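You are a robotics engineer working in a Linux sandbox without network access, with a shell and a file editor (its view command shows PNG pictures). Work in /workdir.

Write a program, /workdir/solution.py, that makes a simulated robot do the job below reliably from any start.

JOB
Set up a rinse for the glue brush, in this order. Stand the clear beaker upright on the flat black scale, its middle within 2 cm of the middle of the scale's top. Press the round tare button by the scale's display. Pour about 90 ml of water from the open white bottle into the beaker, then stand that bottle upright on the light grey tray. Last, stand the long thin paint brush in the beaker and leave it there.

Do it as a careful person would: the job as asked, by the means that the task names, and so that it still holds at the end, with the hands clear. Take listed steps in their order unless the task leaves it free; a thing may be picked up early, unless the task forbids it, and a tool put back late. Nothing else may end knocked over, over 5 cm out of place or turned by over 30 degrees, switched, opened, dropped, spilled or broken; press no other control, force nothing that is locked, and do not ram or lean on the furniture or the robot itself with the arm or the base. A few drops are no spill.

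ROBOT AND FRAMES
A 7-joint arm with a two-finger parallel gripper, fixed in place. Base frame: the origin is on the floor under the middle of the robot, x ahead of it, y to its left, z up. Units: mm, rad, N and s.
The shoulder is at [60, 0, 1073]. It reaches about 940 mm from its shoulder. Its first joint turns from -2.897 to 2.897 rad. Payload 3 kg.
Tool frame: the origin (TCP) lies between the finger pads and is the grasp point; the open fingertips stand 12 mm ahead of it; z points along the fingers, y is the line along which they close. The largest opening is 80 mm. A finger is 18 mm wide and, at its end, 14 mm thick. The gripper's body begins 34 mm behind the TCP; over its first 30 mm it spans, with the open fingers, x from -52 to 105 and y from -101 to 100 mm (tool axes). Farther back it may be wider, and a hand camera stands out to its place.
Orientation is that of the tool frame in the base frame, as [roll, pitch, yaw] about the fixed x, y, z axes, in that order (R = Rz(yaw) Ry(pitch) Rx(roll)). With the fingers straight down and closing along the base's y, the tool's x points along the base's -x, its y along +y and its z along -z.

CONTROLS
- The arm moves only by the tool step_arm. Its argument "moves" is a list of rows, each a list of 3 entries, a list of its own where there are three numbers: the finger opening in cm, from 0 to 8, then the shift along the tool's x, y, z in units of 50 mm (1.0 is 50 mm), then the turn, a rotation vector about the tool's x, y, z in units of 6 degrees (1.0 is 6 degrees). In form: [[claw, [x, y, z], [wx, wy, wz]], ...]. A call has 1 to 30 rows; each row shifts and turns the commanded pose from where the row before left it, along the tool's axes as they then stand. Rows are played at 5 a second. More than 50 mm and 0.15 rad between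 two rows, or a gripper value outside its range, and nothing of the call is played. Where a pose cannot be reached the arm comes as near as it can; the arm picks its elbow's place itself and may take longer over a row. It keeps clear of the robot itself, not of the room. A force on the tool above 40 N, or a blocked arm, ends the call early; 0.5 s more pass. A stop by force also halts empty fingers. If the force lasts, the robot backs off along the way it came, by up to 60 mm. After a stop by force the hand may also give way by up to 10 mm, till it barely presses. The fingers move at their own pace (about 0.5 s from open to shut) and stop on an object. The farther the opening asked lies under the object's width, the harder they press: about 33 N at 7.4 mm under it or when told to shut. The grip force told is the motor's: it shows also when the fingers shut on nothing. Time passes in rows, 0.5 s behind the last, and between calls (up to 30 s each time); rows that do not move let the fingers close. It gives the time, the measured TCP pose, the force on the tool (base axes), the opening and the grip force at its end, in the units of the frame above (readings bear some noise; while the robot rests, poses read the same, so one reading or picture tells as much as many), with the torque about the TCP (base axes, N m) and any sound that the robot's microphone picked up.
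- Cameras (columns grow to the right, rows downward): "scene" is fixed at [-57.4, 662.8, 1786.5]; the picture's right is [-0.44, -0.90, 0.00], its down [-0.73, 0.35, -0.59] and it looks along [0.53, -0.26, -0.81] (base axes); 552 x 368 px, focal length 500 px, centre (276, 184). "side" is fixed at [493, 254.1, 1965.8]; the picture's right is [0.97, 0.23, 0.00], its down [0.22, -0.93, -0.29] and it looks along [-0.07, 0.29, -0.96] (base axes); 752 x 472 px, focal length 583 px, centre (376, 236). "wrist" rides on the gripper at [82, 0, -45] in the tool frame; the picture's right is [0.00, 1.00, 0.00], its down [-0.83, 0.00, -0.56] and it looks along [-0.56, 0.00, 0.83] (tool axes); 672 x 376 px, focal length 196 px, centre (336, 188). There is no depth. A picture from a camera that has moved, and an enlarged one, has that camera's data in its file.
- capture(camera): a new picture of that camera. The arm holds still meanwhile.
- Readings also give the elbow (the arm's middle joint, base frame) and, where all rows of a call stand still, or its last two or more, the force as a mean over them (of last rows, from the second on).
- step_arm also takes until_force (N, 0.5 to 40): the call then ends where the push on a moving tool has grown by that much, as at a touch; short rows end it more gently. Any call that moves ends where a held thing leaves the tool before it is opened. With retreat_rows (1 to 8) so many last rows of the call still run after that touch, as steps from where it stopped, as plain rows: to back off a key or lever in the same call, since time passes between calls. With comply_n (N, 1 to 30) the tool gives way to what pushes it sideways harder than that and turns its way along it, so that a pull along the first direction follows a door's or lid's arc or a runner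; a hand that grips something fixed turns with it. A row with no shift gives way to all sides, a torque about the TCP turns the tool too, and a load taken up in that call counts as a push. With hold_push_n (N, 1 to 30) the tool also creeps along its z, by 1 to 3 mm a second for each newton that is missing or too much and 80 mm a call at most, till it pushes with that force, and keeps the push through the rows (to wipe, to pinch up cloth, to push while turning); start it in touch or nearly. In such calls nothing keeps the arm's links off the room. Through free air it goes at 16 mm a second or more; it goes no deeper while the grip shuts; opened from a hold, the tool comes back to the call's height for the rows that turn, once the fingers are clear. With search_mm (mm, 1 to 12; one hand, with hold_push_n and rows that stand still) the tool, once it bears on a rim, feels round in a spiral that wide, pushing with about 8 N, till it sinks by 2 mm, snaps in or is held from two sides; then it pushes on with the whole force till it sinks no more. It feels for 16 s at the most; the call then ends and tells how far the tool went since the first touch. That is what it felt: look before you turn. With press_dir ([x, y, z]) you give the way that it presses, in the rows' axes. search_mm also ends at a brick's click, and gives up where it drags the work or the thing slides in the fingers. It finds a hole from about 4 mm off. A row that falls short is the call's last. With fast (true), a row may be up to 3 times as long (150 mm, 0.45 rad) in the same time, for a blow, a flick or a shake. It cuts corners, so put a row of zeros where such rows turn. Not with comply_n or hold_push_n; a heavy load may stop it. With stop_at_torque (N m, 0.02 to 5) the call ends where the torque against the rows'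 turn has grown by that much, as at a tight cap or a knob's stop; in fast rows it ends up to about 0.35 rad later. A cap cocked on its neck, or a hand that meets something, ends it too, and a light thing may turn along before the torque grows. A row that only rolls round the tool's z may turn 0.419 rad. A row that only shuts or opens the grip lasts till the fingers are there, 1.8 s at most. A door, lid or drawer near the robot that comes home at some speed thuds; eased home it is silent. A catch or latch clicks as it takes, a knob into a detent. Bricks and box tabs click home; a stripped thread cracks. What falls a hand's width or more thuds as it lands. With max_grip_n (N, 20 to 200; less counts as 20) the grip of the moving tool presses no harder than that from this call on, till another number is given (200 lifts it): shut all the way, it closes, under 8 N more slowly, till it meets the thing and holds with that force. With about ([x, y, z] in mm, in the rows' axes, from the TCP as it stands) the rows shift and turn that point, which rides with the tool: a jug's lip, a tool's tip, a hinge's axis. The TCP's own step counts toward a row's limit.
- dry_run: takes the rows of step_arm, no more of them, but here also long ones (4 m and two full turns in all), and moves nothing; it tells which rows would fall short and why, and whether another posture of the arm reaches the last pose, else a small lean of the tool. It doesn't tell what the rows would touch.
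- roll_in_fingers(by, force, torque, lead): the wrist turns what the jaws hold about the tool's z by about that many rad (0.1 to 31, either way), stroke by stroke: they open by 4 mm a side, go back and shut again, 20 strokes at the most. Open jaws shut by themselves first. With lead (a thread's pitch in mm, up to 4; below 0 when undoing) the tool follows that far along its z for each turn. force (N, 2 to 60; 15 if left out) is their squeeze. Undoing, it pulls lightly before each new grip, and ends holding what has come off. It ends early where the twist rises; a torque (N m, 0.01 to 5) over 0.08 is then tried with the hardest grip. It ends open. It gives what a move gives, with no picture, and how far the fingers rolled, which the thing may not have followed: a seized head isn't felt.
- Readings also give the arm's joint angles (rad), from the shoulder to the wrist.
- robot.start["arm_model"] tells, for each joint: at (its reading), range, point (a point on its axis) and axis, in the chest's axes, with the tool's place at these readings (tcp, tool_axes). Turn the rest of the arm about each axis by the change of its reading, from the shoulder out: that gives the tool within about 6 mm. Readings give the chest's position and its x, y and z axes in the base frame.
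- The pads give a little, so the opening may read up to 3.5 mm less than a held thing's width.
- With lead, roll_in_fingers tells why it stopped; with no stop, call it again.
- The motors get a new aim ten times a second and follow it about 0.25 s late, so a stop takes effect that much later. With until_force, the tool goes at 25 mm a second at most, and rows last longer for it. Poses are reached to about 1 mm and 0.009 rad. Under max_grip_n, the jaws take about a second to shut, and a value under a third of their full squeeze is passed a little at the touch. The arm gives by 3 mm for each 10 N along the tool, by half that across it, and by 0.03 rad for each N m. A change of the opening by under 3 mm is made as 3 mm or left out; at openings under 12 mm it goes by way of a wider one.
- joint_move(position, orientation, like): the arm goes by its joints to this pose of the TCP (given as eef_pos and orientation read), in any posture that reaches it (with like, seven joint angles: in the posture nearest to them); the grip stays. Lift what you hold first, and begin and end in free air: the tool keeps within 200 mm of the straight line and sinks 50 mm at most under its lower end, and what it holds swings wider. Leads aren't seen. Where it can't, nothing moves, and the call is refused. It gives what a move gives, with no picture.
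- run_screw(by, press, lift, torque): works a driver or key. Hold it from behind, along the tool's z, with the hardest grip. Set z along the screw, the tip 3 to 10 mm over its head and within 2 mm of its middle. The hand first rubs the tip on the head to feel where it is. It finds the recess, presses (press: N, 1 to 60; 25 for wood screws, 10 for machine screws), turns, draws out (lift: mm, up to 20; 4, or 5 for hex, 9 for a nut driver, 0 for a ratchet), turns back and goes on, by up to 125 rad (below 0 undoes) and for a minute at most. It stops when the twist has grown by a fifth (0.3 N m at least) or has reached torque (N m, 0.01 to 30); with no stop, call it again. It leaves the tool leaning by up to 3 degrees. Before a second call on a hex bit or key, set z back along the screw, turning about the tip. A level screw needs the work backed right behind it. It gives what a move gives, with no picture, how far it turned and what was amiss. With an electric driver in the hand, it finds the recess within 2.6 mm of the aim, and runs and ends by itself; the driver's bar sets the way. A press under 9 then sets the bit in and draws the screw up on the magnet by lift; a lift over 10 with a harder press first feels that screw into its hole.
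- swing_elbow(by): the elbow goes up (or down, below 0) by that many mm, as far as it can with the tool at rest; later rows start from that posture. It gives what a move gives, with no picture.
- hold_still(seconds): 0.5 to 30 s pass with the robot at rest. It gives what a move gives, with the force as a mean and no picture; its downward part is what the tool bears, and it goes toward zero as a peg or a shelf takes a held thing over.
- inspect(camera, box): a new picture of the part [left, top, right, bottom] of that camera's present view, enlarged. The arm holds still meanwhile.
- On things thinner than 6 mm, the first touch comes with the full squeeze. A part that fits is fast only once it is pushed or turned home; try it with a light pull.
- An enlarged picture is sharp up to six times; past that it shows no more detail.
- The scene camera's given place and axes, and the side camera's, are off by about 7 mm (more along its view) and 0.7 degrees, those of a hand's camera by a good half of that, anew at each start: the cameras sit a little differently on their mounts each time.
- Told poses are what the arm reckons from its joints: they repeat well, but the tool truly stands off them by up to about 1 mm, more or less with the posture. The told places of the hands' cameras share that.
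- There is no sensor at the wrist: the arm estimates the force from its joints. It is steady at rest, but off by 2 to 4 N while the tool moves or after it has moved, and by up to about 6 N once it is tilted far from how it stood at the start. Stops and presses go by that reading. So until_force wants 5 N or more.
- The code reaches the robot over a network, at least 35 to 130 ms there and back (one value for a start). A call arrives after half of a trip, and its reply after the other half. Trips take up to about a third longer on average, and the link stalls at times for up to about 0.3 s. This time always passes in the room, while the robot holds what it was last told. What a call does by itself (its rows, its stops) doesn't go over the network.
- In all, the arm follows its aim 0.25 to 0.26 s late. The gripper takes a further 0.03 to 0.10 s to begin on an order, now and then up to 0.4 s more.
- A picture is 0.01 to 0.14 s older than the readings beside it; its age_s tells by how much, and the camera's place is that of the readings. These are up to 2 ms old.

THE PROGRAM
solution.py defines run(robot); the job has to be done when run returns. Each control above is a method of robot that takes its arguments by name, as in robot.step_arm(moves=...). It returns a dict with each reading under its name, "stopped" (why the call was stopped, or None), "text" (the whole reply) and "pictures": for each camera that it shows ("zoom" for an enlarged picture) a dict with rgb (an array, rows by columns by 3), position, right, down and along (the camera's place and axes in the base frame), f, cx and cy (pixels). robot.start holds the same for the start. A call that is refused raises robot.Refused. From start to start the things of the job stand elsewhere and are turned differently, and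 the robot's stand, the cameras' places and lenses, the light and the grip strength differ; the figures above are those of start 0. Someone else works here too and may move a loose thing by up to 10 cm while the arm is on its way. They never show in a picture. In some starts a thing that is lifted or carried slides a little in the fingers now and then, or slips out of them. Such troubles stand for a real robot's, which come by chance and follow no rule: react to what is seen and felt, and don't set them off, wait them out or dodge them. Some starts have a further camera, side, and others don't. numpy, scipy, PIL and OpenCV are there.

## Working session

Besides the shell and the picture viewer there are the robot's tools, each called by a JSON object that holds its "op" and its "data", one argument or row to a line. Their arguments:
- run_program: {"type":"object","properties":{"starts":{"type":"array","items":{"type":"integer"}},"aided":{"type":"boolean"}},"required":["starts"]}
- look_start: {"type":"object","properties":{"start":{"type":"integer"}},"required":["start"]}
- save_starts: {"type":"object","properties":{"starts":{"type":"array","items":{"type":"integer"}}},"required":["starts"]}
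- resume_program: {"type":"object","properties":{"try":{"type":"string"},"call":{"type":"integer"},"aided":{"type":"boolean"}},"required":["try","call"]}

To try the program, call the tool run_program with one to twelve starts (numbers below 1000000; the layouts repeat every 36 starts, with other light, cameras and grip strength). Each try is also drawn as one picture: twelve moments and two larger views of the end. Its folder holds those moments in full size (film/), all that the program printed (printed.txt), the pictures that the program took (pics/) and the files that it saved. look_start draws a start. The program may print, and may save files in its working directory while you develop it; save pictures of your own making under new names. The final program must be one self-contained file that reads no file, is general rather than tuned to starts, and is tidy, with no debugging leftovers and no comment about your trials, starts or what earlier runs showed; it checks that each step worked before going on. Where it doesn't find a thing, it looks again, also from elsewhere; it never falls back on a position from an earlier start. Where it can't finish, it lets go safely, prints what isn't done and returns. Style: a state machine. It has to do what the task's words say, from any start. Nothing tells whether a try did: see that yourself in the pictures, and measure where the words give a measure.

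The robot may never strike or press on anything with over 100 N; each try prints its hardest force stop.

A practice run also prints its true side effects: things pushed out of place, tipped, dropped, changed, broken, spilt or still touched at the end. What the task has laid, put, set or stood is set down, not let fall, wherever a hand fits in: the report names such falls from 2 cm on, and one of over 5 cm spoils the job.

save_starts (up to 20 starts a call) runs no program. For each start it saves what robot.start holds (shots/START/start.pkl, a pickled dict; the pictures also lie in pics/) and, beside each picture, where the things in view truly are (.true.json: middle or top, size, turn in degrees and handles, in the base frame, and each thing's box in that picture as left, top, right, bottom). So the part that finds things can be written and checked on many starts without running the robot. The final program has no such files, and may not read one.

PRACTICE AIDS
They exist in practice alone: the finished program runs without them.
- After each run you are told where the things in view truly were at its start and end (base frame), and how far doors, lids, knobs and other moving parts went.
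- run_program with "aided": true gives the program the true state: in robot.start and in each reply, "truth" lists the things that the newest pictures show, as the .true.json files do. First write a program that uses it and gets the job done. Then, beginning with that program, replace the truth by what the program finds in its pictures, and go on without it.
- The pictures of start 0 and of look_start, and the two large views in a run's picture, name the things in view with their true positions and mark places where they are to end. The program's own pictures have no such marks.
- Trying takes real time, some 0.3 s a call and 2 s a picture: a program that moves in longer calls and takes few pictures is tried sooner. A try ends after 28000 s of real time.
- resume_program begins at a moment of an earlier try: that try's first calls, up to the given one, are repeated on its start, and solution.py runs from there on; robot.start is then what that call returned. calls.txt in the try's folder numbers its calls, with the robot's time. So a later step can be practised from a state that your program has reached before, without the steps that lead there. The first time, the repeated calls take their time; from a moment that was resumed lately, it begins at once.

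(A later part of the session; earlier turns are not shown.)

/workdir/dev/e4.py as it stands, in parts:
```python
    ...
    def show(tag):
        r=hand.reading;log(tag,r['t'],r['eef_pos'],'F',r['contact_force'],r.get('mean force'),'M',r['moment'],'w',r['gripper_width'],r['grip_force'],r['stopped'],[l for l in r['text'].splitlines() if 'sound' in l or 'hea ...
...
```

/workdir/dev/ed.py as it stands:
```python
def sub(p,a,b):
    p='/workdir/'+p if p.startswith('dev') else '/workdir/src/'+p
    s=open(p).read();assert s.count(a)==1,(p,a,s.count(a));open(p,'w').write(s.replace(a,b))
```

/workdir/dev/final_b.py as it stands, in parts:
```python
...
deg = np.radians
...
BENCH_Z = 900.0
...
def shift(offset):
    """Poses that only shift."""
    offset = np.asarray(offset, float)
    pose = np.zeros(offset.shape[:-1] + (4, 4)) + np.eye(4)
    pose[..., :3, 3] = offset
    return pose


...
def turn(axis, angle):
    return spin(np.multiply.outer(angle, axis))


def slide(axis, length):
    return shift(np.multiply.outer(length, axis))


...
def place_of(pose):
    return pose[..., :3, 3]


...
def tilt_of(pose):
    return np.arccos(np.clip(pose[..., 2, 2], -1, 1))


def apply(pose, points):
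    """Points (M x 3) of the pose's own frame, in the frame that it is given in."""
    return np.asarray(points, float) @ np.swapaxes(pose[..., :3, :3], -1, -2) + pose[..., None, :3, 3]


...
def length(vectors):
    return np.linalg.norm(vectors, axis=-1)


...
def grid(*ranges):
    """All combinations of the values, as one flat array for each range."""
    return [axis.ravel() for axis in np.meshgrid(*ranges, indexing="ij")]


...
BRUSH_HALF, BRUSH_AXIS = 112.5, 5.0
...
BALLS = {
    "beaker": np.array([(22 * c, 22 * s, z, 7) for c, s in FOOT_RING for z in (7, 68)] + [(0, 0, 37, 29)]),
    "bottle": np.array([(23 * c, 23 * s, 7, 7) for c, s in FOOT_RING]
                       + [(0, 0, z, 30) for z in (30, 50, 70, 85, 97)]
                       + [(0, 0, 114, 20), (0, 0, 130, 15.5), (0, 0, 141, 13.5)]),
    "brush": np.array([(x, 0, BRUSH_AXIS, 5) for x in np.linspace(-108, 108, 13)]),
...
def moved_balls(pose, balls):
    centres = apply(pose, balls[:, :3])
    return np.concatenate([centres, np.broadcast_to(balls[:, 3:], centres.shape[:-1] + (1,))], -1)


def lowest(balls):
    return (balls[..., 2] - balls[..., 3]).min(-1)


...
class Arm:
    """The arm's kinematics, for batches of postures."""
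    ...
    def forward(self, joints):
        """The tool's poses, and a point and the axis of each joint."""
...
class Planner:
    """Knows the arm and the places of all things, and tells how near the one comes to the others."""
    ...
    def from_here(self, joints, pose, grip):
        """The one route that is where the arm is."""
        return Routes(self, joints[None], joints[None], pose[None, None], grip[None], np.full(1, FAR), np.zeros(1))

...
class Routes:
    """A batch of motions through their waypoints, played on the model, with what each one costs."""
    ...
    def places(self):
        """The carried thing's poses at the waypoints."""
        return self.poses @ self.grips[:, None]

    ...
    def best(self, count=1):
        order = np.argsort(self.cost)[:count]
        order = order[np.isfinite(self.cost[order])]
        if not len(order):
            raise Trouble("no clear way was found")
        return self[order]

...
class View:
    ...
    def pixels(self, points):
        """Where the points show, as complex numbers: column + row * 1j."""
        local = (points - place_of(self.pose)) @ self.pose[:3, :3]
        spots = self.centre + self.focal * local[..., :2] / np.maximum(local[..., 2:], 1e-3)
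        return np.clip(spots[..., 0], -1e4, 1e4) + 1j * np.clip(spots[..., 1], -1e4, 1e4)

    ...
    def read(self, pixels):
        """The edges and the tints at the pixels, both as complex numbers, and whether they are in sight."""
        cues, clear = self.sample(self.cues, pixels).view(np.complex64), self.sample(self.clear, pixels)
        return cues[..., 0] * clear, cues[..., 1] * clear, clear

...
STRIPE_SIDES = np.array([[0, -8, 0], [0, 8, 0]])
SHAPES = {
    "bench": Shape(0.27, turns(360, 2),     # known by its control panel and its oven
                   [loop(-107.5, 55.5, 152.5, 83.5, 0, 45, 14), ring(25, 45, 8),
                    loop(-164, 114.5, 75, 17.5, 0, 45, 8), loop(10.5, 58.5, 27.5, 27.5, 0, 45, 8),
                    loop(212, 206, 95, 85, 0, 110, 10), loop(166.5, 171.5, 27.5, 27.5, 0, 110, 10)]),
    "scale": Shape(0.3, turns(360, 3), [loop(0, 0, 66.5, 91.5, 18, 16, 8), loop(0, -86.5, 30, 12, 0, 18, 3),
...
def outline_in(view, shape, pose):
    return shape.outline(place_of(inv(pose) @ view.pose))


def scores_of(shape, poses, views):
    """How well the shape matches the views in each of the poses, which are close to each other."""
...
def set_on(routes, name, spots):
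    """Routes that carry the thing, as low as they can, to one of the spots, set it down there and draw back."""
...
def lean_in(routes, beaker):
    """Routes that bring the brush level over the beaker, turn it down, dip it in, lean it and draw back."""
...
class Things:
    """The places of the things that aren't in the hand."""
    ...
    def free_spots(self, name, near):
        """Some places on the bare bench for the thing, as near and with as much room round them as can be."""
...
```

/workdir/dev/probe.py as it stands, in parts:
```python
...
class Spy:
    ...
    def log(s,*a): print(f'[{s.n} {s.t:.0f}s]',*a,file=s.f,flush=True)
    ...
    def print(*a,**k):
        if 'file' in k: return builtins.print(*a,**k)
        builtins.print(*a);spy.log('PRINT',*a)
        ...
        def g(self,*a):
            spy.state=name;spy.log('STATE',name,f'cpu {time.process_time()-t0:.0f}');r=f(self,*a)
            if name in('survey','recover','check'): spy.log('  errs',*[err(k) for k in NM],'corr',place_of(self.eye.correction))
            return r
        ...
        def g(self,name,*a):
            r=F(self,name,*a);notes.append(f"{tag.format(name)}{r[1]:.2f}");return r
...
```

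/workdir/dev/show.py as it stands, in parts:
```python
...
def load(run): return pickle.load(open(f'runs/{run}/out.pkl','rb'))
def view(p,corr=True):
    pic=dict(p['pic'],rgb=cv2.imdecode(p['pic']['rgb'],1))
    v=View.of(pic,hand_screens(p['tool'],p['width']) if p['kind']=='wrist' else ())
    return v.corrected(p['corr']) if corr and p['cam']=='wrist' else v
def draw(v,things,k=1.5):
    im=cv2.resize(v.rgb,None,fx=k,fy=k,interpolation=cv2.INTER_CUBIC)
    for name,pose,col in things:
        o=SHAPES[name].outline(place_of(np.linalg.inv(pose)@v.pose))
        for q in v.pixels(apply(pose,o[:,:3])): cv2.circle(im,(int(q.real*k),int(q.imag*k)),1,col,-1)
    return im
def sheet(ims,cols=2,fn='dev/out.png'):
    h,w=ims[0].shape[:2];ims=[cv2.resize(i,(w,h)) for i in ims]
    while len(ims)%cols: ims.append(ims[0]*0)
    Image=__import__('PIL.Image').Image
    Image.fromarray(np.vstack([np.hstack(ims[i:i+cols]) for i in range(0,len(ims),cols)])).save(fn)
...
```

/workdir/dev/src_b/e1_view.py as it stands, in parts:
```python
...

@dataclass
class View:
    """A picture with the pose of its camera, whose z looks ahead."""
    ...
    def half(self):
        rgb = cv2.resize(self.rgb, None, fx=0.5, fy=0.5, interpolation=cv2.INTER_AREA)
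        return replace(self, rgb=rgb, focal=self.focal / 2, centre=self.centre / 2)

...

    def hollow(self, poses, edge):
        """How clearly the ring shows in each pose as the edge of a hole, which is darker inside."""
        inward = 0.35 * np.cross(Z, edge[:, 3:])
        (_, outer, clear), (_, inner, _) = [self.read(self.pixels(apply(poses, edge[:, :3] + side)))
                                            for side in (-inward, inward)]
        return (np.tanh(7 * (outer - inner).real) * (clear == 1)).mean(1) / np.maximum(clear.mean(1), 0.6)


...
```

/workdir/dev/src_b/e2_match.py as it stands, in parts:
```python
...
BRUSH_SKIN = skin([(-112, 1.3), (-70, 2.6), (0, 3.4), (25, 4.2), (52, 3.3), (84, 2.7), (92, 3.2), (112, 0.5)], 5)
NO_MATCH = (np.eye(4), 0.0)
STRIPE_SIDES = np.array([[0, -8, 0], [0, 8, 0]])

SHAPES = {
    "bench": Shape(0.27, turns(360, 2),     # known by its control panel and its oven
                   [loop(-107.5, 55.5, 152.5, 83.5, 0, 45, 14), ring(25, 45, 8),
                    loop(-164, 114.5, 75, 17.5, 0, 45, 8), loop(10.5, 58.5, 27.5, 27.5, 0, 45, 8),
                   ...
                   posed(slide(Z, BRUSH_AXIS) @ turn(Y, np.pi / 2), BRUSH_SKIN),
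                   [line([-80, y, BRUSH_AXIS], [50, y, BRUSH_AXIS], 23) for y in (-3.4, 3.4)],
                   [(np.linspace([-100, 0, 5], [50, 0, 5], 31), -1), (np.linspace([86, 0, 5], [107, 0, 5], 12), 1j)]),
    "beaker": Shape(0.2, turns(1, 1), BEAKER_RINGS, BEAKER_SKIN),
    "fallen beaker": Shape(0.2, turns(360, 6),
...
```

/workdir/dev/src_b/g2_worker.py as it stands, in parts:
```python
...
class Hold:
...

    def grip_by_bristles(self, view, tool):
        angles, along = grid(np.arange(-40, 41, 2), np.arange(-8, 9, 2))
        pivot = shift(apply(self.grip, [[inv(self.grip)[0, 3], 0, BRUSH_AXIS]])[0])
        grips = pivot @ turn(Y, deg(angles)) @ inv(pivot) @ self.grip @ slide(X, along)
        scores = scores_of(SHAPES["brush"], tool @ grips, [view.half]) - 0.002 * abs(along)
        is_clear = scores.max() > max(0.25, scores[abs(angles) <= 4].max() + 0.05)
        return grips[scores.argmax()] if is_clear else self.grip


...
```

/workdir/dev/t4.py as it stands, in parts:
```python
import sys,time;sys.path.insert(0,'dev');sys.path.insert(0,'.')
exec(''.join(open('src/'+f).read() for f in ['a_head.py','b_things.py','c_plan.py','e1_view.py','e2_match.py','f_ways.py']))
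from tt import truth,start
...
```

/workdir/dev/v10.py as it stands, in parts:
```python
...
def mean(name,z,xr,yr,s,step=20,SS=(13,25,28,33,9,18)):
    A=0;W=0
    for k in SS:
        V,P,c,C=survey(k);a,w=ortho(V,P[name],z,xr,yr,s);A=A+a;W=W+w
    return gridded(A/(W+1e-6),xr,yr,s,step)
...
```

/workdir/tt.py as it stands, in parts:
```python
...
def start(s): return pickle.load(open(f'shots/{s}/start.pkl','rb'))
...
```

```bash
cd /workdir; sed -n '/STATE take_brush/,$p' runs/034_start513063/log.txt | grep -v "STATE recover\|PRINT recover" | cut -c1-200; grep -h "FOLLOWED brush\|TRUE SLIDE brush" runs/0[23]*/log.txt | cut -c1-190; grep -l "FOLLOWED brush" runs/0[23]*/log.txt; grep -l "TRUE SLIDE brush" runs/0*/log.txt
```

```text
[264 309s] STATE take_brush cpu 77
[267 317s]   watch  tray 0.35 brush 0.28 bottle 0.49 | brush [ 1.2 -0. ] -1.0
[269 319s]   watch  brush 0.30 | brush [ 1.2 -0. ] -1.0
[271 322s]   watch  brush 0.24 | brush [ 1.2 -0. ] -1.0
[273 325s]   watch  | brush [ 1.2 -0. ] -1.0
[274 327s] STATE place_brush cpu 79
[276 328s]   watch  | beaker [-0.1  0.2]
[278 330s]   watch  tray 0.30 | beaker [-0.1  0.2]
[280 331s]   watch  tray 0.32 bottle 0.26 | beaker [-0.1  0.2]
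[282 332s]   watch  tray 0.33 bottle 0.34 | beaker [-0.1  0.2]
[284 334s]   watch  tray 0.33 bottle 0.34 | beaker [-0.1  0.2]
[286 335s]   watch  tray 0.38 bottle 0.41 | beaker [-0.1  0.2]
[288 336s]   watch  bottle 0.42 | beaker [-0.1  0.2]
[290 338s]   watch  bottle 0.36 | beaker [-0.1  0.2]
[292 339s]   watch  | beaker [-0.1  0.2]
[294 341s]   watch  | beaker [-0.1  0.2]
[296 343s]   watch  scale 0.47 | beaker [-0.1  0.2]
[298 344s]   watch  scale 0.52 beaker 0.27/0.27 | beaker [-0.1  0.2]
[300 346s]   watch  scale 0.62 beaker 0.30/0.30 | beaker [-0.1  0.2]
[302 347s]   watch  scale 0.66 beaker 0.47 | beaker [-0.1  0.2]
[304 349s]   watch  scale 0.66 beaker 0.33 | beaker [-0.1  0.2]
[306 350s]   watch  scale 0.65 beaker 0.34 | beaker [-0.1  0.2]
[308 352s]   watch  scale 0.67 beaker 0.48 | beaker [-0.1  0.2]
[310 353s]   watch  scale 0.60 | beaker [-0.1  0.2]
[312 354s]   watch  scale 0.60 | beaker [-0.1  0.2]
[316 357s]   FOLLOWED brush [ -6.8   0.  -17.4] [ 0. 28.  0.] err [ 12.9  -1.1 -13.6] tilt 55.2/27
[316 357s] PRINT place_brush: the brush has swivelled in the fingers
[316 357s] STATE place_brush cpu 83
[316 357s] PRINT place_brush: no clear way was found
[316 357s] STATE give_up cpu 84
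[316 357s] PRINT not done: the brush in the beaker
[319 370s] TRUE SLIDE brush [ 4.9 -1.5 -7.1] total [ 4.9 -1.5 -7.1] tilt 12 z 1011.0 w 5.3
[322 376s] END cpu 84
[253 281s] TRUE SLIDE brush [-68.9   6.5 148.4] total [-68.9   6.5 148.4] tilt 54 z 922.0 w 80.1
[255 284s] TRUE SLIDE brush [-7.7 -0.3 18. ] total [-76.6   6.2 166.4] tilt 54 z 922.0 w 80.1
[258 288s] TRUE SLIDE brush [-17.   -0.   36.6] total [-93.6   6.2 203.1] tilt 54 z 922.0 w 0.0
[254 283s] TRUE SLIDE brush [-69.7   3.5 146.2] total [-69.7   3.5 146.2] tilt 18 z 923.0 w 80.1
[256 286s] TRUE SLIDE brush [-8.6  0.1 17.8] total [-78.3   3.6 164. ] tilt 18 z 923.0 w 80.1
[259 290s] TRUE SLIDE brush [-15.5   0.   35.9] total [-93.9   3.6 199.9] tilt 18 z 923.0 w 0.0
[332 419s] TRUE SLIDE brush [93.9  5.  72.6] total [93.9  5.  72.6] tilt 60 z 1018.0 w 79.5
[334 422s] TRUE SLIDE brush [ 3.1 -0.3  3.4] total [97.1  4.7 75.9] tilt 60 z 1018.0 w 79.5
[337 426s] TRUE SLIDE brush [27.3  1.1 29.6] total [124.4   5.8 105.5] tilt 60 z 1018.0 w 0.0
[475 511s] TRUE SLIDE brush [-3.   1.7 98.8] total [-3.   1.7 98.8] tilt 32 z 905.0 w 0.0
[477 513s] TRUE SLIDE brush [-5.2 -0.5 39.7] total [ -8.2   1.2 138.5] tilt 36 z 905.0 w 0.0
[519 574s] TRUE SLIDE brush [-59.9  74.4 135.2] total [-59.9  74.4 135.2] tilt 75 z 904.0 w 79.6
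[521 576s] TRUE SLIDE brush [-8.7  0.9 19.1] total [-68.6  75.3 154.3] tilt 72 z 904.0 w 79.6
[524 581s] TRUE SLIDE brush [-16.3  -0.3  35.8] total [-84.9  75.  190.1] tilt 72 z 904.0 w 0.0
[234 251s] TRUE SLIDE brush [-1.3  0.2  3. ] total [-1.3  0.2  3. ] tilt 9 z 1083.0 w 6.1
[282 307s] TRUE SLIDE brush [-2.7 -0.2  0.3] total [-2.7 -0.2  0.3] tilt 2 z 1062.0 w 6.5
[290 312s] TRUE SLIDE brush [2.  0.4 1.4] total [-0.7  0.2  1.7] tilt 55 z 1117.0 w 6.5
[226 246s] TRUE SLIDE brush [-84.9   0.9  96.3] total [-84.9   0.9  96.3] tilt 3 z 907.0 w 0.0
[228 249s] TRUE SLIDE brush [-17.8   0.8  37.7] total [-102.7    1.7  134. ] tilt 0 z 905.0 w 0.0
[239 241s] TRUE SLIDE brush [2.3 0.3 1.9] total [2.3 0.3 1.9] tilt 68 z 1131.0 w 6.5
[230 226s] TRUE SLIDE brush [-34.1  10.   75.3] total [-34.1  10.   75.3] tilt 73 z 906.0 w 0.0
[231 228s] TRUE SLIDE brush [-0.4 -0.7  2.1] total [-34.4   9.3  77.4] tilt 72 z 904.0 w 0.0
[232 229s] TRUE SLIDE brush [-17.   -0.2  36.3] total [-51.4   9.1 113.7] tilt 72 z 904.0 w 0.0
[278 288s] TRUE SLIDE brush [-0.1  0.1  3.2] total [-0.1  0.1  3.2] tilt 8 z 1023.0 w 6.1
[601 656s] TRUE SLIDE brush [ 1.7 -0.3  1.5] total [ 1.7 -0.3  1.5] tilt 68 z 1132.0 w 6.2
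[316 357s]   FOLLOWED brush [ -6.8   0.  -17.4] [ 0. 28.  0.] err [ 12.9  -1.1 -13.6] tilt 55.2/27
[319 370s] TRUE SLIDE brush [ 4.9 -1.5 -7.1] total [ 4.9 -1.5 -7.1] tilt 12 z 1011.0 w 5.3
runs/034_start513063/log.txt
runs/016_start21/log.txt
runs/018_start30/log.txt
runs/019_start13/log.txt
runs/019_start9/log.txt
runs/020_start13/log.txt
runs/021_start13/log.txt
runs/021_start22/log.txt
runs/021_start25/log.txt
runs/022_start15/log.txt
runs/022_start19/log.txt
runs/022_start24/log.txt
runs/022_start26/log.txt
runs/024_start46/log.txt
runs/029_start25/log.txt
runs/030_start10/log.txt
runs/034_start513063/log.txt
```

```bash
cd /workdir; grep -il "brush has swivelled" runs/*/printed.txt; cat > dev/w18.py <<'EOF'
exec(open('dev/show.py').read().split("if __name__")[0])
run='034_start513063'
P=[p for p in load(run) if p['kind']=='wrist' and p['held']=='brush']
def parts(shape,poses,view):
    out=[]
    match, clear = view.match(poses, outline_in(view, shape, poses[len(poses) // 2]));out.append((match.mean(1),clear.mean(1)))
    for points,tint in shape.stripes:
        (_, middle, clear), *sides = [view.read(view.pixels(apply(poses, points + side))) for side in (0, *STRIPE_SIDES)]
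        contrast = np.min([((middle - side[1]) * np.conj(tint)).real for side in sides], 0)
        out.append(((0.4 * np.tanh(3 * contrast) * clear).mean(1),clear.mean(1)))
    return out
np.set_printoptions(precision=2)
ims=[]
for p in P[-3:]:
    v=view(p);g=p['grip'];angles=np.arange(-40,41,8)
    pivot = shift(apply(g, [[inv(g)[0, 3], 0, BRUSH_AXIS]])[0])
    grips = pivot @ turn(Y, deg(angles)) @ inv(pivot) @ g
    print(p['n'],scores_of(SHAPES['brush'],p['tool']@grips,[v.half]))
    for s,c in parts(SHAPES['brush'],p['tool']@grips,v.half): print('   ',s,c)
    ims.append(draw(v,[('brush',p['tool']@g,(0,255,0)),('brush',p['tool']@pivot@turn(Y,deg(28))@inv(pivot)@g,(255,0,0))],1))
sheet(ims,3)
C=pickle.load(open(f'runs/{run}/calls.pkl','rb'))
for c in C[272:318:4]: print(c['n'],c['eef_pos'],c['joint angles'])
EOF
python dev/w18.py
```

```text
runs/024_start44/printed.txt
runs/033_start513063/printed.txt
runs/034_start513063/printed.txt
312 [0.09 0.09 0.1  0.12 0.13 0.14 0.14 0.16 0.17 0.16 0.11]
    [0.12 0.12 0.13 0.16 0.18 0.19 0.19 0.21 0.24 0.19 0.08] [0.3  0.3  0.3  0.32 0.33 0.34 0.36 0.38 0.52 0.66 0.47]
    [0.08 0.09 0.1  0.12 0.13 0.14 0.16 0.19 0.23 0.22 0.21] [0.63 0.63 0.63 0.67 0.68 0.73 0.79 0.88 0.98 0.97 0.95]
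    [0.   0.   0.   0.   0.   0.   0.   0.   0.   0.08 0.03] [0. 0. 0. 0. 0. 0. 0. 0. 0. 1. 1.]
314 [0.12 0.14 0.15 0.15 0.15 0.16 0.16 0.17 0.18 0.17 0.14]
    [0.13 0.15 0.16 0.17 0.18 0.19 0.2  0.22 0.22 0.2  0.09] [0.29 0.3  0.3  0.31 0.31 0.33 0.34 0.37 0.49 0.66 0.43]
    [0.16 0.17 0.18 0.18 0.19 0.2  0.21 0.23 0.29 0.3  0.3 ] [0.63 0.65 0.65 0.67 0.68 0.72 0.78 0.88 1.   1.   1.  ]
    [0.   0.   0.   0.   0.   0.   0.   0.   0.   0.03 0.06] [0. 0. 0. 0. 0. 0. 0. 0. 0. 1. 1.]
316 [0.18 0.19 0.19 0.2  0.2  0.21 0.21 0.22 0.24 0.24 0.2 ]
    [0.17 0.18 0.19 0.21 0.21 0.23 0.24 0.26 0.29 0.28 0.17] [0.29 0.3  0.3  0.31 0.32 0.33 0.34 0.37 0.49 0.66 0.43]
    [0.25 0.25 0.25 0.26 0.26 0.28 0.3  0.34 0.39 0.39 0.39] [0.64 0.65 0.65 0.68 0.68 0.74 0.79 0.89 1.   1.   1.  ]
    [0.   0.   0.   0.   0.   0.   0.   0.   0.   0.03 0.04] [0. 0. 0. 0. 0. 0. 0. 0. 0. 1. 1.]
273 None None
277 [211.1, 516.6, 999.4] [0.634, 0.11, 0.784, 2.176, -0.616, 1.007, -1.147]
281 [211.9, 516.5, 1081.8] [0.62, -0.03, 0.789, 2.091, -0.457, 1.136, -1.312]
285 [255.1, 507.9, 1096.4] [0.581, -0.049, 0.74, 2.079, -0.449, 1.121, -1.407]
289 [342.0, 491.7, 1095.8] [0.506, -0.003, 0.656, 2.054, -0.49, 1.052, -1.538]
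293 [430.1, 474.5, 1095.6] [0.438, 0.082, 0.583, 1.976, -0.543, 1.009, -1.649]
297 [516.0, 457.3, 1096.0] [0.382, 0.201, 0.524, 1.845, -0.586, 0.988, -1.766]
301 [603.1, 439.8, 1096.7] [0.346, 0.353, 0.473, 1.649, -0.62, 1.002, -1.88]
305 [691.4, 422.6, 1096.1] [0.333, 0.545, 0.429, 1.374, -0.637, 1.044, -2.016]
309 [778.2, 405.3, 1096.6] [0.372, 0.827, 0.386, 0.909, -0.637, 1.173, -2.189]
313 [787.4, 403.0, 1110.4] [0.389, 0.719, 0.3, 1.114, -0.805, 0.946, -2.04]
317 [782.3, 404.1, 1127.6] [0.461, 0.62, 0.178, 1.281, -1.056, 0.787, -1.784]
```

View /workdir/dev/out.png

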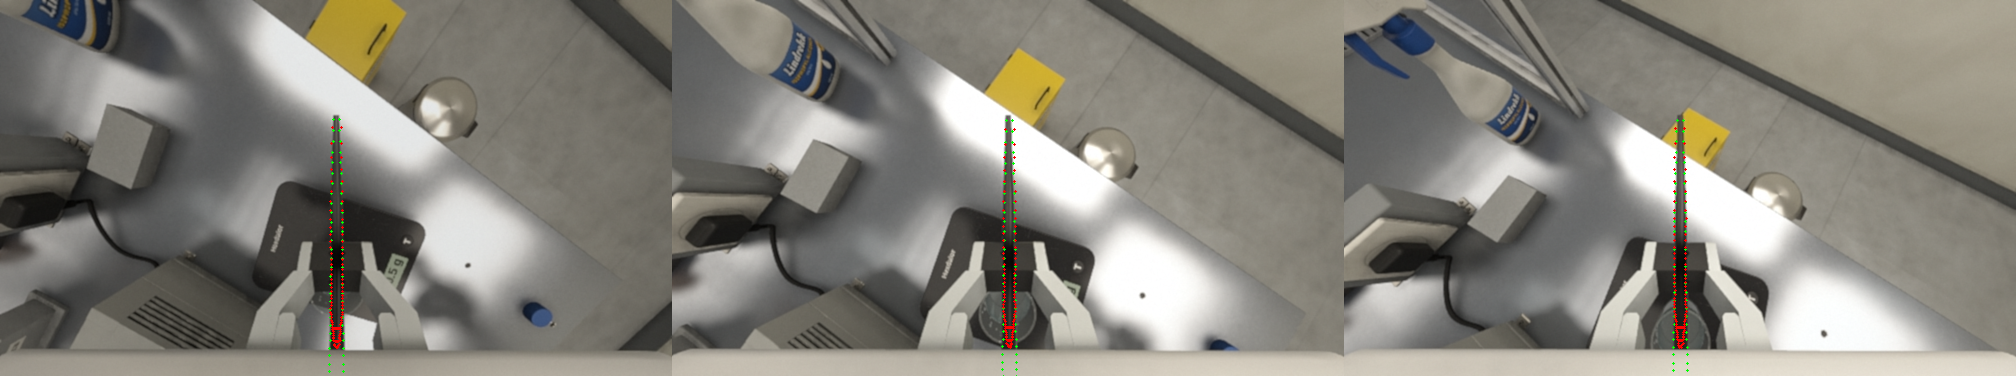

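```bash
cd /workdir; ls shots | tr '\n' ' '; sed -n '/STATE take_brush/,$p' runs/024_start44/log.txt | grep -v "  watch" | cut -c1-200 | head -30; cat > dev/w19.py <<'EOF'
exec(open('dev/show.py').read().split("if __name__")[0])
np.set_printoptions(precision=2)
def bristles(poses,view):
    points,tint=SHAPES['brush'].stripes[1]
    (_, middle, clear), *sides = [view.read(view.pixels(apply(poses, points + side))) for side in (0, *STRIPE_SIDES)]
    contrast = np.min([((middle - side[1]) * np.conj(tint)).real for side in sides], 0)
    return (0.4 * np.tanh(3 * contrast) * clear).mean(1),clear.mean(1)
runs=[f.split('/')[1] for f in sorted(glob.glob('runs/0[23]*/out.pkl'))][::-1]
for run in runs[int(sys.argv[1])::2]:
    P=[p for p in load(run) if p['kind']=='wrist' and p['held']=='brush'];R=[]
    for p in P:
        v=view(p);g=p['grip']
        angles, along = grid(np.arange(-40, 41, 2), np.arange(-8, 9, 2))
        pivot = shift(apply(g, [[inv(g)[0, 3], 0, BRUSH_AXIS]])[0])
        grips = pivot @ turn(Y, deg(angles)) @ inv(pivot) @ g @ slide(X, along)
        s = scores_of(SHAPES["brush"], p['tool'] @ grips, [v.half]) - 0.002 * abs(along);k=s.argmax()
        b,c=bristles(p['tool']@grips,v.half)
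        R.append((p['n'],g[0,0]>0,angles[k],s[k],s[k]-s[abs(angles)<=4].max(),b[k],c[k]))
    if not R: continue
    R=np.array(R,float)
    for side in (1,0):
        Q=R[R[:,1]==side]
        if len(Q): print(run,'bristle side' if side else 'HANDLE side',len(Q),'ang',Q[:,2].min(),Q[:,2].max(),'score',np.percentile(Q[:,3],[0,50,100]),'lead',Q[:,4].max().round(2),'bristles',np.percentile(Q[:,5],[0,10,50,100]),[tuple(q[[0,2,3,4,5]].round(2).tolist()) for q in Q if q[3]>0.25 and q[4]>0.05],flush=True)
EOF
(OMP_NUM_THREADS=1 python dev/w19.py 0 > /tmp/a0.txt &  OMP_NUM_THREADS=1 python dev/w19.py 1 > /tmp/a1.txt; wait); cat /tmp/a0.txt /tmp/a1.txt | sort -k2,2 | cut -c1-220
```

```text
0 1 10 11 12 13 14 15 157848 16 17 18 19 2 20 21 22 23 24 25 26 27 28 29 3 30 31 32 33 34 35 4 5 552472 6 69656 7 8 9 [200 204s] STATE take_brush cpu 41
[211 222s] STATE place_brush cpu 44
[254 253s] PRINT place_brush: the arm stopped short (None)
[254 253s] STATE recover cpu 48
[271 269s] STOP step_arm stopped in row 28: the force on the tool changed by as much as was asked; the commanded pose now lies on the r [612.3, 159.4, 915.0] [-0.7, 0.6, -0.3] 6.3
[283 286s]   locate  scale 0.67 True
[283 286s]   locate  beaker 0.49 True
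[283 286s]   locate  brush 0.31 True
[283 286s]   errs beaker [ 1.1 -1.5] scale [ 0.1 -0.5] 0.0 bottle [-0.7  0.2] tray [ 0.3 -0.8] -0.4 brush [ 0.3 -2.5] 0.8 corr [-3.3  0.8 -5.3]
[283 286s] STATE take_brush cpu 49
[293 301s] STATE place_brush cpu 51
[295 302s]   FOLLOWED [ 6.4 -0.   0.3] 14.0deg err [-0.2  1.6 -0.7] tilt 14.0/14
[295 302s] PRINT place_brush: the brush has swivelled in the fingers
[295 302s] STATE recover cpu 52
[304 313s] STOP step_arm stopped in row 27: the force on the tool changed by as much as was asked; the commanded pose now lies on the r [626.7, 132.5, 915.3] [-0.1, -0.5, -0.7] 5.2
[316 330s]   locate  scale 0.67 True
[316 330s]   locate  beaker 0.48 True
[316 330s]   locate  brush 0.31 True
[316 330s]   errs beaker [ 1.1 -1.5] scale [ 0.1 -0.5] 0.0 bottle [-0.7  0.2] tray [ 0.3 -0.8] -0.4 brush [-0.5 -1.4] -0.4 corr [-3.3  0.8 -5.3]
[316 330s] STATE take_brush cpu 52
[326 344s] STATE place_brush cpu 55
[328 345s]   FOLLOWED [ 4.2 -0.   0.2] 12.0deg err [ 0.5  0.  -0.3] tilt 12.1/13
[328 345s] PRINT place_brush: the brush has swivelled in the fingers
[328 345s] STATE recover cpu 55
[337 356s] STOP step_arm stopped in row 26: the force on the tool changed by as much as was asked; the commanded pose now lies on the r [624.1, 132.1, 915.3] [-0.2, 1.1, 0.2] 5.2
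[349 373s]   locate  scale 0.67 True
[349 373s]   locate  beaker 0.49 True
[349 373s]   locate  brush 0.31 True
[349 373s]   errs beaker [ 1.1 -1.5] scale [ 0.1 -0.5] 0.0 bottle [-0.7  0.2] tray [ 0.3 -0.8] -0.4 brush [1.1 0.5] -0.3 corr [-3.3  0.8 -5.3]
[349 373s] STATE take_brush cpu 56
025_start63 HANDLE side 27 ang 12.0 22.0 score [0.16 0.2  0.27] lead 0.03 bristles [0.   0.   0.   0.02] []
025_start68 HANDLE side 22 ang 22.0 28.0 score [0.13 0.19 0.26] lead 0.06 bristles [0.   0.   0.   0.07] []
029_start24 HANDLE side 29 ang -6.0 0.0 score [0.12 0.21 0.29] lead 0.01 bristles [0.04 0.1  0.13 0.19] []
034_start513063 HANDLE side 21 ang 26.0 30.0 score [0.17 0.19 0.26] lead 0.05 bristles [-0.    0.    0.    0.05] [(316.0, 28.0, 0.26, 0.05, 0.01)]
020_start13 bristle side 19 ang -2.0 2.0 score [0.31 0.36 0.38] lead 0.0 bristles [0.31 0.32 0.35 0.38] []
020_start28 bristle side 21 ang -2.0 16.0 score [0.24 0.33 0.37] lead 0.04 bristles [0.   0.21 0.22 0.25] []
021_start13 bristle side 20 ang 0.0 2.0 score [0.31 0.37 0.38] lead 0.0 bristles [0.35 0.35 0.38 0.39] []
021_start22 bristle side 26 ang -2.0 2.0 score [0.3  0.35 0.41] lead 0.0 bristles [0.37 0.38 0.38 0.39] []
021_start25 bristle side 28 ang -2.0 8.0 score [0.21 0.31 0.34] lead 0.0 bristles [0.   0.   0.26 0.3 ] []
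022_start12 bristle side 22 ang -2.0 0.0 score [0.26 0.33 0.37] lead 0.0 bristles [0.25 0.25 0.26 0.27] []
022_start15 bristle side 24 ang -4.0 2.0 score [0.21 0.32 0.37] lead 0.0 bristles [-0.01  0.21  0.29  0.34] []
022_start16 bristle side 21 ang -2.0 2.0 score [0.31 0.34 0.43] lead 0.0 bristles [0.31 0.31 0.32 0.38] []
022_start19 bristle side 19 ang -2.0 2.0 score [0.27 0.31 0.36] lead 0.0 bristles [0.25 0.26 0.28 0.3 ] []
022_start20 bristle side 24 ang 0.0 2.0 score [0.3  0.37 0.43] lead 0.0 bristles [0.35 0.37 0.38 0.39] []
022_start23 bristle side 21 ang -6.0 2.0 score [0.21 0.28 0.32] lead 0.01 bristles [0.09 0.1  0.12 0.2 ] []
022_start24 bristle side 28 ang -20.0 2.0 score [0.28 0.32 0.35] lead 0.13 bristles [0.23 0.29 0.36 0.37] [(276.0, -18.0, 0.32, 0.11, 0.37), (278.0, -20.0, 0.34, 0.11, 0.37), (280.0, -20.0, 0.34, 0.11, 0.37), (282.0, -20
022_start26 bristle side 20 ang -2.0 2.0 score [0.31 0.37 0.44] lead 0.0 bristles [0.35 0.36 0.37 0.39] []
024_start24 bristle side 26 ang -2.0 4.0 score [0.19 0.33 0.36] lead 0.0 bristles [0.04 0.22 0.26 0.31] []
024_start38 bristle side 19 ang -2.0 2.0 score [0.27 0.33 0.35] lead 0.0 bristles [0.23 0.25 0.28 0.32] []
024_start39 bristle side 28 ang -2.0 12.0 score [0.22 0.36 0.42] lead 0.04 bristles [0.13 0.32 0.38 0.38] []
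024_start41 bristle side 24 ang -26.0 0.0 score [0.22 0.32 0.37] lead 0.05 bristles [0.06 0.35 0.37 0.38] []
024_start42 bristle side 22 ang -2.0 2.0 score [0.26 0.33 0.37] lead 0.0 bristles [0.24 0.27 0.28 0.34] []
024_start43 bristle side 28 ang -26.0 12.0 score [0.15 0.22 0.32] lead 0.01 bristles [0.   0.   0.   0.09] []
024_start44 bristle side 54 ang -16.0 4.0 score [0.12 0.32 0.4 ] lead 0.1 bristles [0.   0.   0.35 0.38] [(295.0, -14.0, 0.28, 0.1, 0.34), (328.0, -12.0, 0.31, 0.05, 0.36)]
024_start46 bristle side 27 ang 0.0 2.0 score [0.28 0.36 0.39] lead 0.0 bristles [0.37 0.38 0.38 0.39] []
025_start53 bristle side 26 ang -20.0 12.0 score [0.15 0.22 0.26] lead 0.03 bristles [0.03 0.03 0.07 0.14] []
025_start54 bristle side 26 ang -2.0 2.0 score [0.26 0.31 0.41] lead 0.0 bristles [0.31 0.34 0.35 0.38] []
025_start65 bristle side 18 ang -10.0 0.0 score [0.13 0.21 0.25] lead 0.02 bristles [0.05 0.05 0.06 0.14] []
025_start67 bristle side 25 ang 0.0 12.0 score [0.29 0.36 0.44] lead 0.01 bristles [0.23 0.25 0.35 0.39] []
025_start69 bristle side 20 ang -2.0 2.0 score [0.28 0.36 0.42] lead 0.0 bristles [0.35 0.35 0.36 0.39] []
025_start70 bristle side 27 ang -10.0 32.0 score [0.24 0.32 0.36] lead 0.03 bristles [0.18 0.32 0.38 0.39] []
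025_start71 bristle side 23 ang 0.0 6.0 score [0.31 0.38 0.43] lead 0.0 bristles [0.28 0.29 0.33 0.35] []
029_start15 bristle side 24 ang -2.0 38.0 score [0.16 0.33 0.35] lead 0.05 bristles [-0.    0.2   0.29  0.3 ] []
029_start25 bristle side 21 ang -4.0 40.0 score [0.12 0.21 0.35] lead 0.02 bristles [0.   0.12 0.22 0.28] []
029_start552472 bristle side 19 ang -2.0 2.0 score [0.24 0.31 0.35] lead 0.0 bristles [0.28 0.29 0.31 0.32] []
030_start10 bristle side 27 ang 0.0 4.0 score [0.24 0.34 0.36] lead 0.0 bristles [0.31 0.33 0.36 0.38] []
030_start25 bristle side 21 ang 0.0 2.0 score [0.2  0.31 0.35] lead 0.0 bristles [0.22 0.22 0.23 0.27] []
030_start552472 bristle side 19 ang -2.0 0.0 score [0.26 0.32 0.35] lead 0.0 bristles [0.29 0.3  0.31 0.34] []
031_start10 bristle side 27 ang 0.0 4.0 score [0.28 0.35 0.37] lead 0.0 bristles [0.32 0.32 0.35 0.39] []
031_start25 bristle side 24 ang -24.0 20.0 score [0.13 0.2  0.25] lead 0.03 bristles [0.   0.   0.   0.07] []
031_start552472 bristle side 19 ang -2.0 2.0 score [0.27 0.31 0.34] lead 0.0 bristles [0.24 0.29 0.31 0.32] []
```

```bash
cd /workdir; cat > /tmp/e4.py <<'EOF'
exec(open('dev/ed.py').read())
sub('e1_view.py', '''    def hollow(self, poses, edge):''', '''    def stripe(self, poses, points, tint):
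        """How well the points stand out by the tint from both sides in each pose, and whether they are in sight."""
        (_, middle, clear), *sides = [self.read(self.pixels(apply(poses, points + side)))
                                      for side in (0, *STRIPE_SIDES)]
        contrast = np.min([((middle - side[1]) * np.conj(tint)).real for side in sides], 0)
        return 0.4 * np.tanh(3 * contrast) * clear, clear

    def hollow(self, poses, edge):''')
sub('e1_view.py', '''@dataclass
class View:''', '''STRIPE_SIDES = np.array([[0, -8, 0], [0, 8, 0]])


@dataclass
class View:''')
sub('e2_match.py', '''NO_MATCH = (np.eye(4), 0.0)
STRIPE_SIDES = np.array([[0, -8, 0], [0, 8, 0]])
''', '''HANDLE, BRISTLES = (np.linspace([-100, 0, 5], [50, 0, 5], 31), -1), (np.linspace([86, 0, 5], [107, 0, 5], 12), 1j)
NO_MATCH = (np.eye(4), 0.0)
''')
sub('e2_match.py', '''for y in (-3.4, 3.4)],
                   [(np.linspace([-100, 0, 5], [50, 0, 5], 31), -1), (np.linspace([86, 0, 5], [107, 0, 5], 12), 1j)]),
''', '''for y in (-3.4, 3.4)], [HANDLE, BRISTLES]),
''')
sub('e2_match.py', '''        match, clear = view.match(poses, outline_in(view, shape, poses[len(poses) // 2]))
        sums[0] += match.mean(1)
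        counts[0] += clear.mean(1)
        for part, (points, tint) in enumerate(shape.stripes, 1):
            (_, middle, clear), *sides = [view.read(view.pixels(apply(poses, points + side)))
                                          for side in (0, *STRIPE_SIDES)]
            contrast = np.min([((middle - side[1]) * np.conj(tint)).real for side in sides], 0)
            sums[part] += (0.4 * np.tanh(3 * contrast) * clear).mean(1)
            counts[part] += clear.mean(1)
''', '''        parts = [view.match(poses, outline_in(view, shape, poses[len(poses) // 2])),
                 *(view.stripe(poses, *stripe) for stripe in shape.stripes)]
        sums += [match.mean(1) for match, _ in parts]
        counts += [clear.mean(1) for _, clear in parts]
''')
sub('g2_worker.py', '''    def grip_by_bristles(self, view, tool):
''', '''    def grip_by_bristles(self, view, tool):
        """The handle looks much the same however the brush swivels, so only the sight of the bristles counts."""
''')
sub('g2_worker.py', '''        is_clear = scores.max() > max(0.25, scores[abs(angles) <= 4].max() + 0.05)
        return grips[scores.argmax()] if is_clear else self.grip
''', '''        best = grips[scores.argmax()]
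        is_clear = scores.max() > max(0.25, scores[abs(angles) <= 4].max() + 0.05)
        return best if is_clear and view.half.stripe(tool @ best[None], *BRISTLES)[0].mean() > 0.2 else self.grip
''')
EOF
python /tmp/e4.py
cat > dev/w20.py <<'EOF'
"""fuzz put_aside over recorded in-hand states"""
exec(open('dev/show.py').read().split("if __name__")[0])
rng=np.random.default_rng(int(sys.argv[1]))
runs=[f.split('/')[1] for f in sorted(glob.glob('runs/02[2459]*/out.pkl')+glob.glob('runs/03*/out.pkl'))][::-1]
cases=[]
for run in runs[int(sys.argv[1])::2]:
    st=pickle.load(open(f"shots/{int(run.split('start')[1])%36}/start.pkl",'rb'));arm=Arm(st)
    C={c['n']:c for c in pickle.load(open(f'runs/{run}/calls.pkl','rb'))}
    P=[p for p in load(run) if p['kind']=='wrist' and p['held']]
    for name,count in(('brush',9),('bottle',4),('beaker',2)):
        Q=[p for p in P if p['held']==name and (name!='bottle' or tilt_of(p['tool']@p['grip'])<0.2)]
        for i in rng.permutation(len(Q))[:count]:
            p=Q[i];n=p['n']
            while C[n]['joint angles'] is None: n-=1
            q=np.array(C[n]['joint angles']);g=p['grip']
            assert length(place_of(arm.forward(q[None])[0][0])-place_of(p['tool']))<12,run
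            a=rng.uniform(-1,1)*{'brush':30,'bottle':15,'beaker':0}[name]
            g=turn(Y,deg(a))@g
            if lowest(moved_balls(p['tool']@g,BALLS[name]))<BENCH_Z-3: continue
            cases.append(dict(run=run,n=p['n'],arm=arm.__dict__,name=name,q=q,tool=p['tool'],grip=g,places=p['places'],a=a))
pickle.dump(cases,open(f'/tmp/cases{sys.argv[1]}.pkl','wb'));print(len(cases))
EOF
cat > dev/w21.py <<'EOF'
exec(open('dev/show.py').read().split("if __name__")[0])
cases=pickle.load(open(f'/tmp/cases{sys.argv[1]}.pkl','rb'));bad=[];N=Counter()
for c in cases:
    arm=Arm.__new__(Arm);arm.__dict__.update(c['arm']);T=Things();T.places.update(c['places']);pl=Planner(arm,T.places);name=c['name'];N[name]+=1
    try: set_on(pl.from_here(c['q'],c['tool'],c['grip']),name,T.free_spots(name,c['tool']@c['grip'])).best()
    except Trouble as e:
        bad.append(c);h=c['tool']@c['grip'];print(c['run'],c['n'],name,f"sw {c['a']:.0f} tilt {np.degrees(tilt_of(h)):.0f}",place_of(c['tool']),f"r {length(place_of(c['tool'])-arm.shoulder):.0f}",e,flush=True)
print(N,len(bad));pickle.dump(bad,open(f'/tmp/bad{sys.argv[1]}.pkl','wb'))
EOF
export OMP_NUM_THREADS=1; (python dev/w20.py 0 &  python dev/w20.py 1; wait); (python dev/w21.py 0 > /tmp/a0.txt &  python dev/w21.py 1 > /tmp/a1.txt; wait); cat /tmp/a0.txt /tmp/a1.txt | cut -c1-120 | head -70
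```

```text
269
270
034_start513063 314 brush sw 30 tilt 43 [ 787.4  403.  1110.4] r 833 no clear way was found
030_start10 566 brush sw -30 tilt 30 [ 143.7  555.8 1095.6] r 562 no clear way was found
029_start25 271 brush sw -30 tilt 30 [ 436.1   63.6 1003. ] r 388 no clear way was found
025_start70 258 brush sw -18 tilt 90 [ 721.1  349.7 1156.3] r 753 no clear way was found
025_start68 267 brush sw 16 tilt 88 [ 803.7  286.8 1113.1] r 798 no clear way was found
025_start68 233 brush sw -23 tilt 23 [ 497.5  435.8 1008.2] r 621 no clear way was found
024_start41 185 brush sw -21 tilt 21 [113.9 597.3 958.1] r 611 no clear way was found
022_start26 240 brush sw 25 tilt 43 [ 695.9  289.2 1148.9] r 702 no clear way was found
022_start26 238 brush sw 16 tilt 37 [ 696.8  288.3 1133.1] r 701 no clear way was found
022_start26 230 brush sw -12 tilt 12 [ 700.8  282.9 1071.5] r 700 no clear way was found
022_start26 234 brush sw 6 tilt 21 [ 698.9  285.4 1102.4] r 700 no clear way was found
022_start19 299 brush sw -19 tilt 91 [ 657.4  346.6 1089.8] r 691 no clear way was found
Counter({'brush': 162, 'bottle': 72, 'beaker': 36}) 12
031_start552472 563 brush sw -22 tilt 94 [ 661.1  400.4 1089.5] r 723 no clear way was found
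029_start552472 299 brush sw -25 tilt 98 [ 653.3  420.8 1156.7] r 732 no clear way was found
029_start552472 109 bottle sw -14 tilt 14 [ 573.5  305.7 1023.6] r 600 no clear way was found
029_start24 203 brush sw 15 tilt 15 [ 21.5 653.1 957.2] r 664 no clear way was found
029_start24 231 brush sw 22 tilt 22 [ 407.   435.2 1096.4] r 557 no clear way was found
029_start24 223 brush sw 26 tilt 26 [ 253.   522.7 1096.1] r 558 no clear way was found
025_start71 267 brush sw -17 tilt 71 [ 721.   208.1 1136.5] r 696 no clear way was found
025_start71 261 brush sw 29 tilt 16 [ 726.1  203.9 1089. ] r 697 no clear way was found
025_start69 219 brush sw 25 tilt 25 [ 638.7  359.9 1068. ] r 681 no clear way was found
025_start69 233 brush sw -20 tilt 92 [ 656.3  360.7 1157.4] r 702 no clear way was found
025_start69 227 brush sw -4 tilt 44 [ 661.6  357.7 1121. ] r 702 no clear way was found
025_start69 237 brush sw 11 tilt 61 [ 638.   370.7 1090.2] r 687 no clear way was found
025_start69 223 brush sw -18 tilt 31 [ 665.6  355.3 1089.7] r 702 no clear way was found
025_start67 255 brush sw -9 tilt 49 [ 684.   334.6 1129.2] r 710 no clear way was found
025_start67 227 brush sw 28 tilt 29 [ 204.9  427.6 1096.3] r 452 no clear way was found
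025_start67 265 brush sw -20 tilt 92 [ 663.7  351.4 1089.2] r 699 no clear way was found
024_start42 261 brush sw -30 tilt 56 [ 685.1  411.7 1107.1] r 749 no clear way was found
022_start20 233 brush sw -24 tilt 96 [ 738.5  312.7 1117.5] r 748 no clear way was found
022_start20 195 brush sw 18 tilt 18 [ 232.2  422.1 1095.5] r 457 no clear way was found
Counter({'brush': 161, 'bottle': 72, 'beaker': 36}) 19
```

```bash
cd /workdir; cat > dev/w22.py <<'EOF'
exec(open('dev/show.py').read().split("if __name__")[0])
bad=pickle.load(open('/tmp/bad0.pkl','rb'))+pickle.load(open('/tmp/bad1.pkl','rb'))
TO=Routes.to;log=[]
def to(s,g,l):
    r=TO(s,g,l);log.append(f"{int((np.isfinite(r.effort)&(r.gap>1)).sum())}(e{int(np.isinf(r.effort).sum())})");return r
Routes.to=to
for c in bad:
    arm=Arm.__new__(Arm);arm.__dict__.update(c['arm']);T=Things();T.places.update(c['places']);pl=Planner(arm,T.places);name=c['name'];log.clear()
    here=pl.from_here(c['q'],c['tool'],c['grip']);set_on(here,name,T.free_spots(name,c['tool']@c['grip']));l=' '.join(log)
    li=np.isfinite(lean_in(here,T.places['beaker']).cost).sum() if name=='brush' else '-'
    lev=np.degrees(tilt_of(inv(c['grip'])@turn(X,np.pi)))
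    print(c['run'][4:],c['n'],f"sw {c['a']:.0f} tilt {np.degrees(tilt_of(c['tool']@c['grip'])):.0f} tooltilt-when-level {lev:.0f} tcp z {inv(c['grip'])[2,3]:.0f}",l,'lean_in',li)
EOF
python dev/w22.py
```

```text
start513063 314 sw 30 tilt 43 tooltilt-when-level 5 tcp z 16 32(e0) 0(e16) 0(e16) 0(e16) 0(e16) lean_in 0
start10 566 sw -30 tilt 30 tooltilt-when-level 55 tcp z 16 32(e0) 32(e0) 29(e3) 0(e3) 0(e3) lean_in 8
start25 271 sw -30 tilt 30 tooltilt-when-level 55 tcp z 16 32(e0) 32(e0) 31(e0) 0(e0) 0(e0) lean_in 16
start70 258 sw -18 tilt 90 tooltilt-when-level 43 tcp z 16 32(e0) 8(e0) 0(e8) 0(e8) 0(e8) lean_in 1
start68 267 sw 16 tilt 88 tooltilt-when-level 9 tcp z 16 32(e0) 0(e8) 0(e8) 0(e8) 0(e8) lean_in 0
start68 233 sw -23 tilt 23 tooltilt-when-level 48 tcp z 16 32(e0) 0(e32) 0(e32) 0(e32) 0(e32) lean_in 0
start41 185 sw -21 tilt 21 tooltilt-when-level 46 tcp z 16 32(e0) 0(e32) 0(e32) 0(e32) 0(e32) lean_in 0
start26 240 sw 25 tilt 43 tooltilt-when-level 0 tcp z 15 32(e0) 16(e0) 0(e16) 0(e16) 0(e16) lean_in 8
start26 238 sw 16 tilt 37 tooltilt-when-level 9 tcp z 15 32(e0) 16(e0) 0(e16) 0(e16) 0(e16) lean_in 11
start26 230 sw -12 tilt 12 tooltilt-when-level 37 tcp z 15 32(e0) 16(e0) 0(e16) 0(e16) 0(e16) lean_in 3
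start26 234 sw 6 tilt 21 tooltilt-when-level 19 tcp z 15 32(e0) 16(e0) 0(e16) 0(e16) 0(e16) lean_in 4
start19 299 sw -19 tilt 91 tooltilt-when-level 44 tcp z 15 32(e0) 8(e0) 0(e8) 0(e8) 0(e8) lean_in 7
start552472 563 sw -22 tilt 94 tooltilt-when-level 47 tcp z 16 32(e0) 8(e0) 0(e8) 0(e8) 0(e8) lean_in 3
start552472 299 sw -25 tilt 98 tooltilt-when-level 51 tcp z 16 32(e0) 0(e8) 0(e8) 0(e8) 0(e8) lean_in 0
start552472 109 sw -14 tilt 14 tooltilt-when-level 74 tcp z 85 432(e144) 0(e576) 0(e576) 0(e576) 0(e576) lean_in -
start24 203 sw 15 tilt 15 tooltilt-when-level 35 tcp z 16 32(e0) 32(e0) 32(e0) 0(e0) 0(e0) lean_in 11
start24 231 sw 22 tilt 22 tooltilt-when-level 43 tcp z 16 32(e0) 32(e0) 32(e0) 0(e0) 0(e0) lean_in 16
start24 223 sw 26 tilt 26 tooltilt-when-level 46 tcp z 16 32(e0) 8(e0) 8(e0) 0(e0) 0(e0) lean_in 12
start71 267 sw -17 tilt 71 tooltilt-when-level 42 tcp z 16 32(e0) 0(e8) 0(e8) 0(e8) 0(e8) lean_in 0
start71 261 sw 29 tilt 16 tooltilt-when-level 4 tcp z 16 32(e0) 16(e0) 0(e16) 0(e16) 0(e16) lean_in 8
start69 219 sw 25 tilt 25 tooltilt-when-level 0 tcp z 17 32(e0) 16(e0) 0(e16) 0(e16) 0(e16) lean_in 9
start69 233 sw -20 tilt 92 tooltilt-when-level 46 tcp z 17 32(e0) 0(e8) 0(e8) 0(e8) 0(e8) lean_in 0
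start69 227 sw -4 tilt 44 tooltilt-when-level 29 tcp z 17 32(e0) 16(e0) 0(e16) 0(e16) 0(e16) lean_in 3
start69 237 sw 11 tilt 61 tooltilt-when-level 15 tcp z 17 32(e0) 16(e0) 0(e16) 0(e16) 0(e16) lean_in 10
start69 223 sw -18 tilt 31 tooltilt-when-level 43 tcp z 17 32(e0) 8(e8) 0(e16) 0(e16) 0(e16) lean_in 0
start67 255 sw -9 tilt 49 tooltilt-when-level 34 tcp z 15 32(e0) 16(e0) 0(e16) 0(e16) 0(e16) lean_in 3
start67 227 sw 28 tilt 29 tooltilt-when-level 4 tcp z 15 32(e0) 16(e8) 0(e24) 0(e24) 0(e24) lean_in 7
start67 265 sw -20 tilt 92 tooltilt-when-level 45 tcp z 15 32(e0) 8(e0) 0(e8) 0(e8) 0(e8) lean_in 3
start42 261 sw -30 tilt 56 tooltilt-when-level 55 tcp z 15 24(e8) 8(e8) 6(e10) 0(e10) 0(e10) lean_in 0
start20 233 sw -24 tilt 96 tooltilt-when-level 48 tcp z 15 32(e0) 8(e0) 0(e8) 0(e8) 0(e8) lean_in 0
start20 195 sw 18 tilt 18 tooltilt-when-level 6 tcp z 15 32(e0) 0(e32) 0(e32) 0(e32) 0(e32) lean_in 0
```

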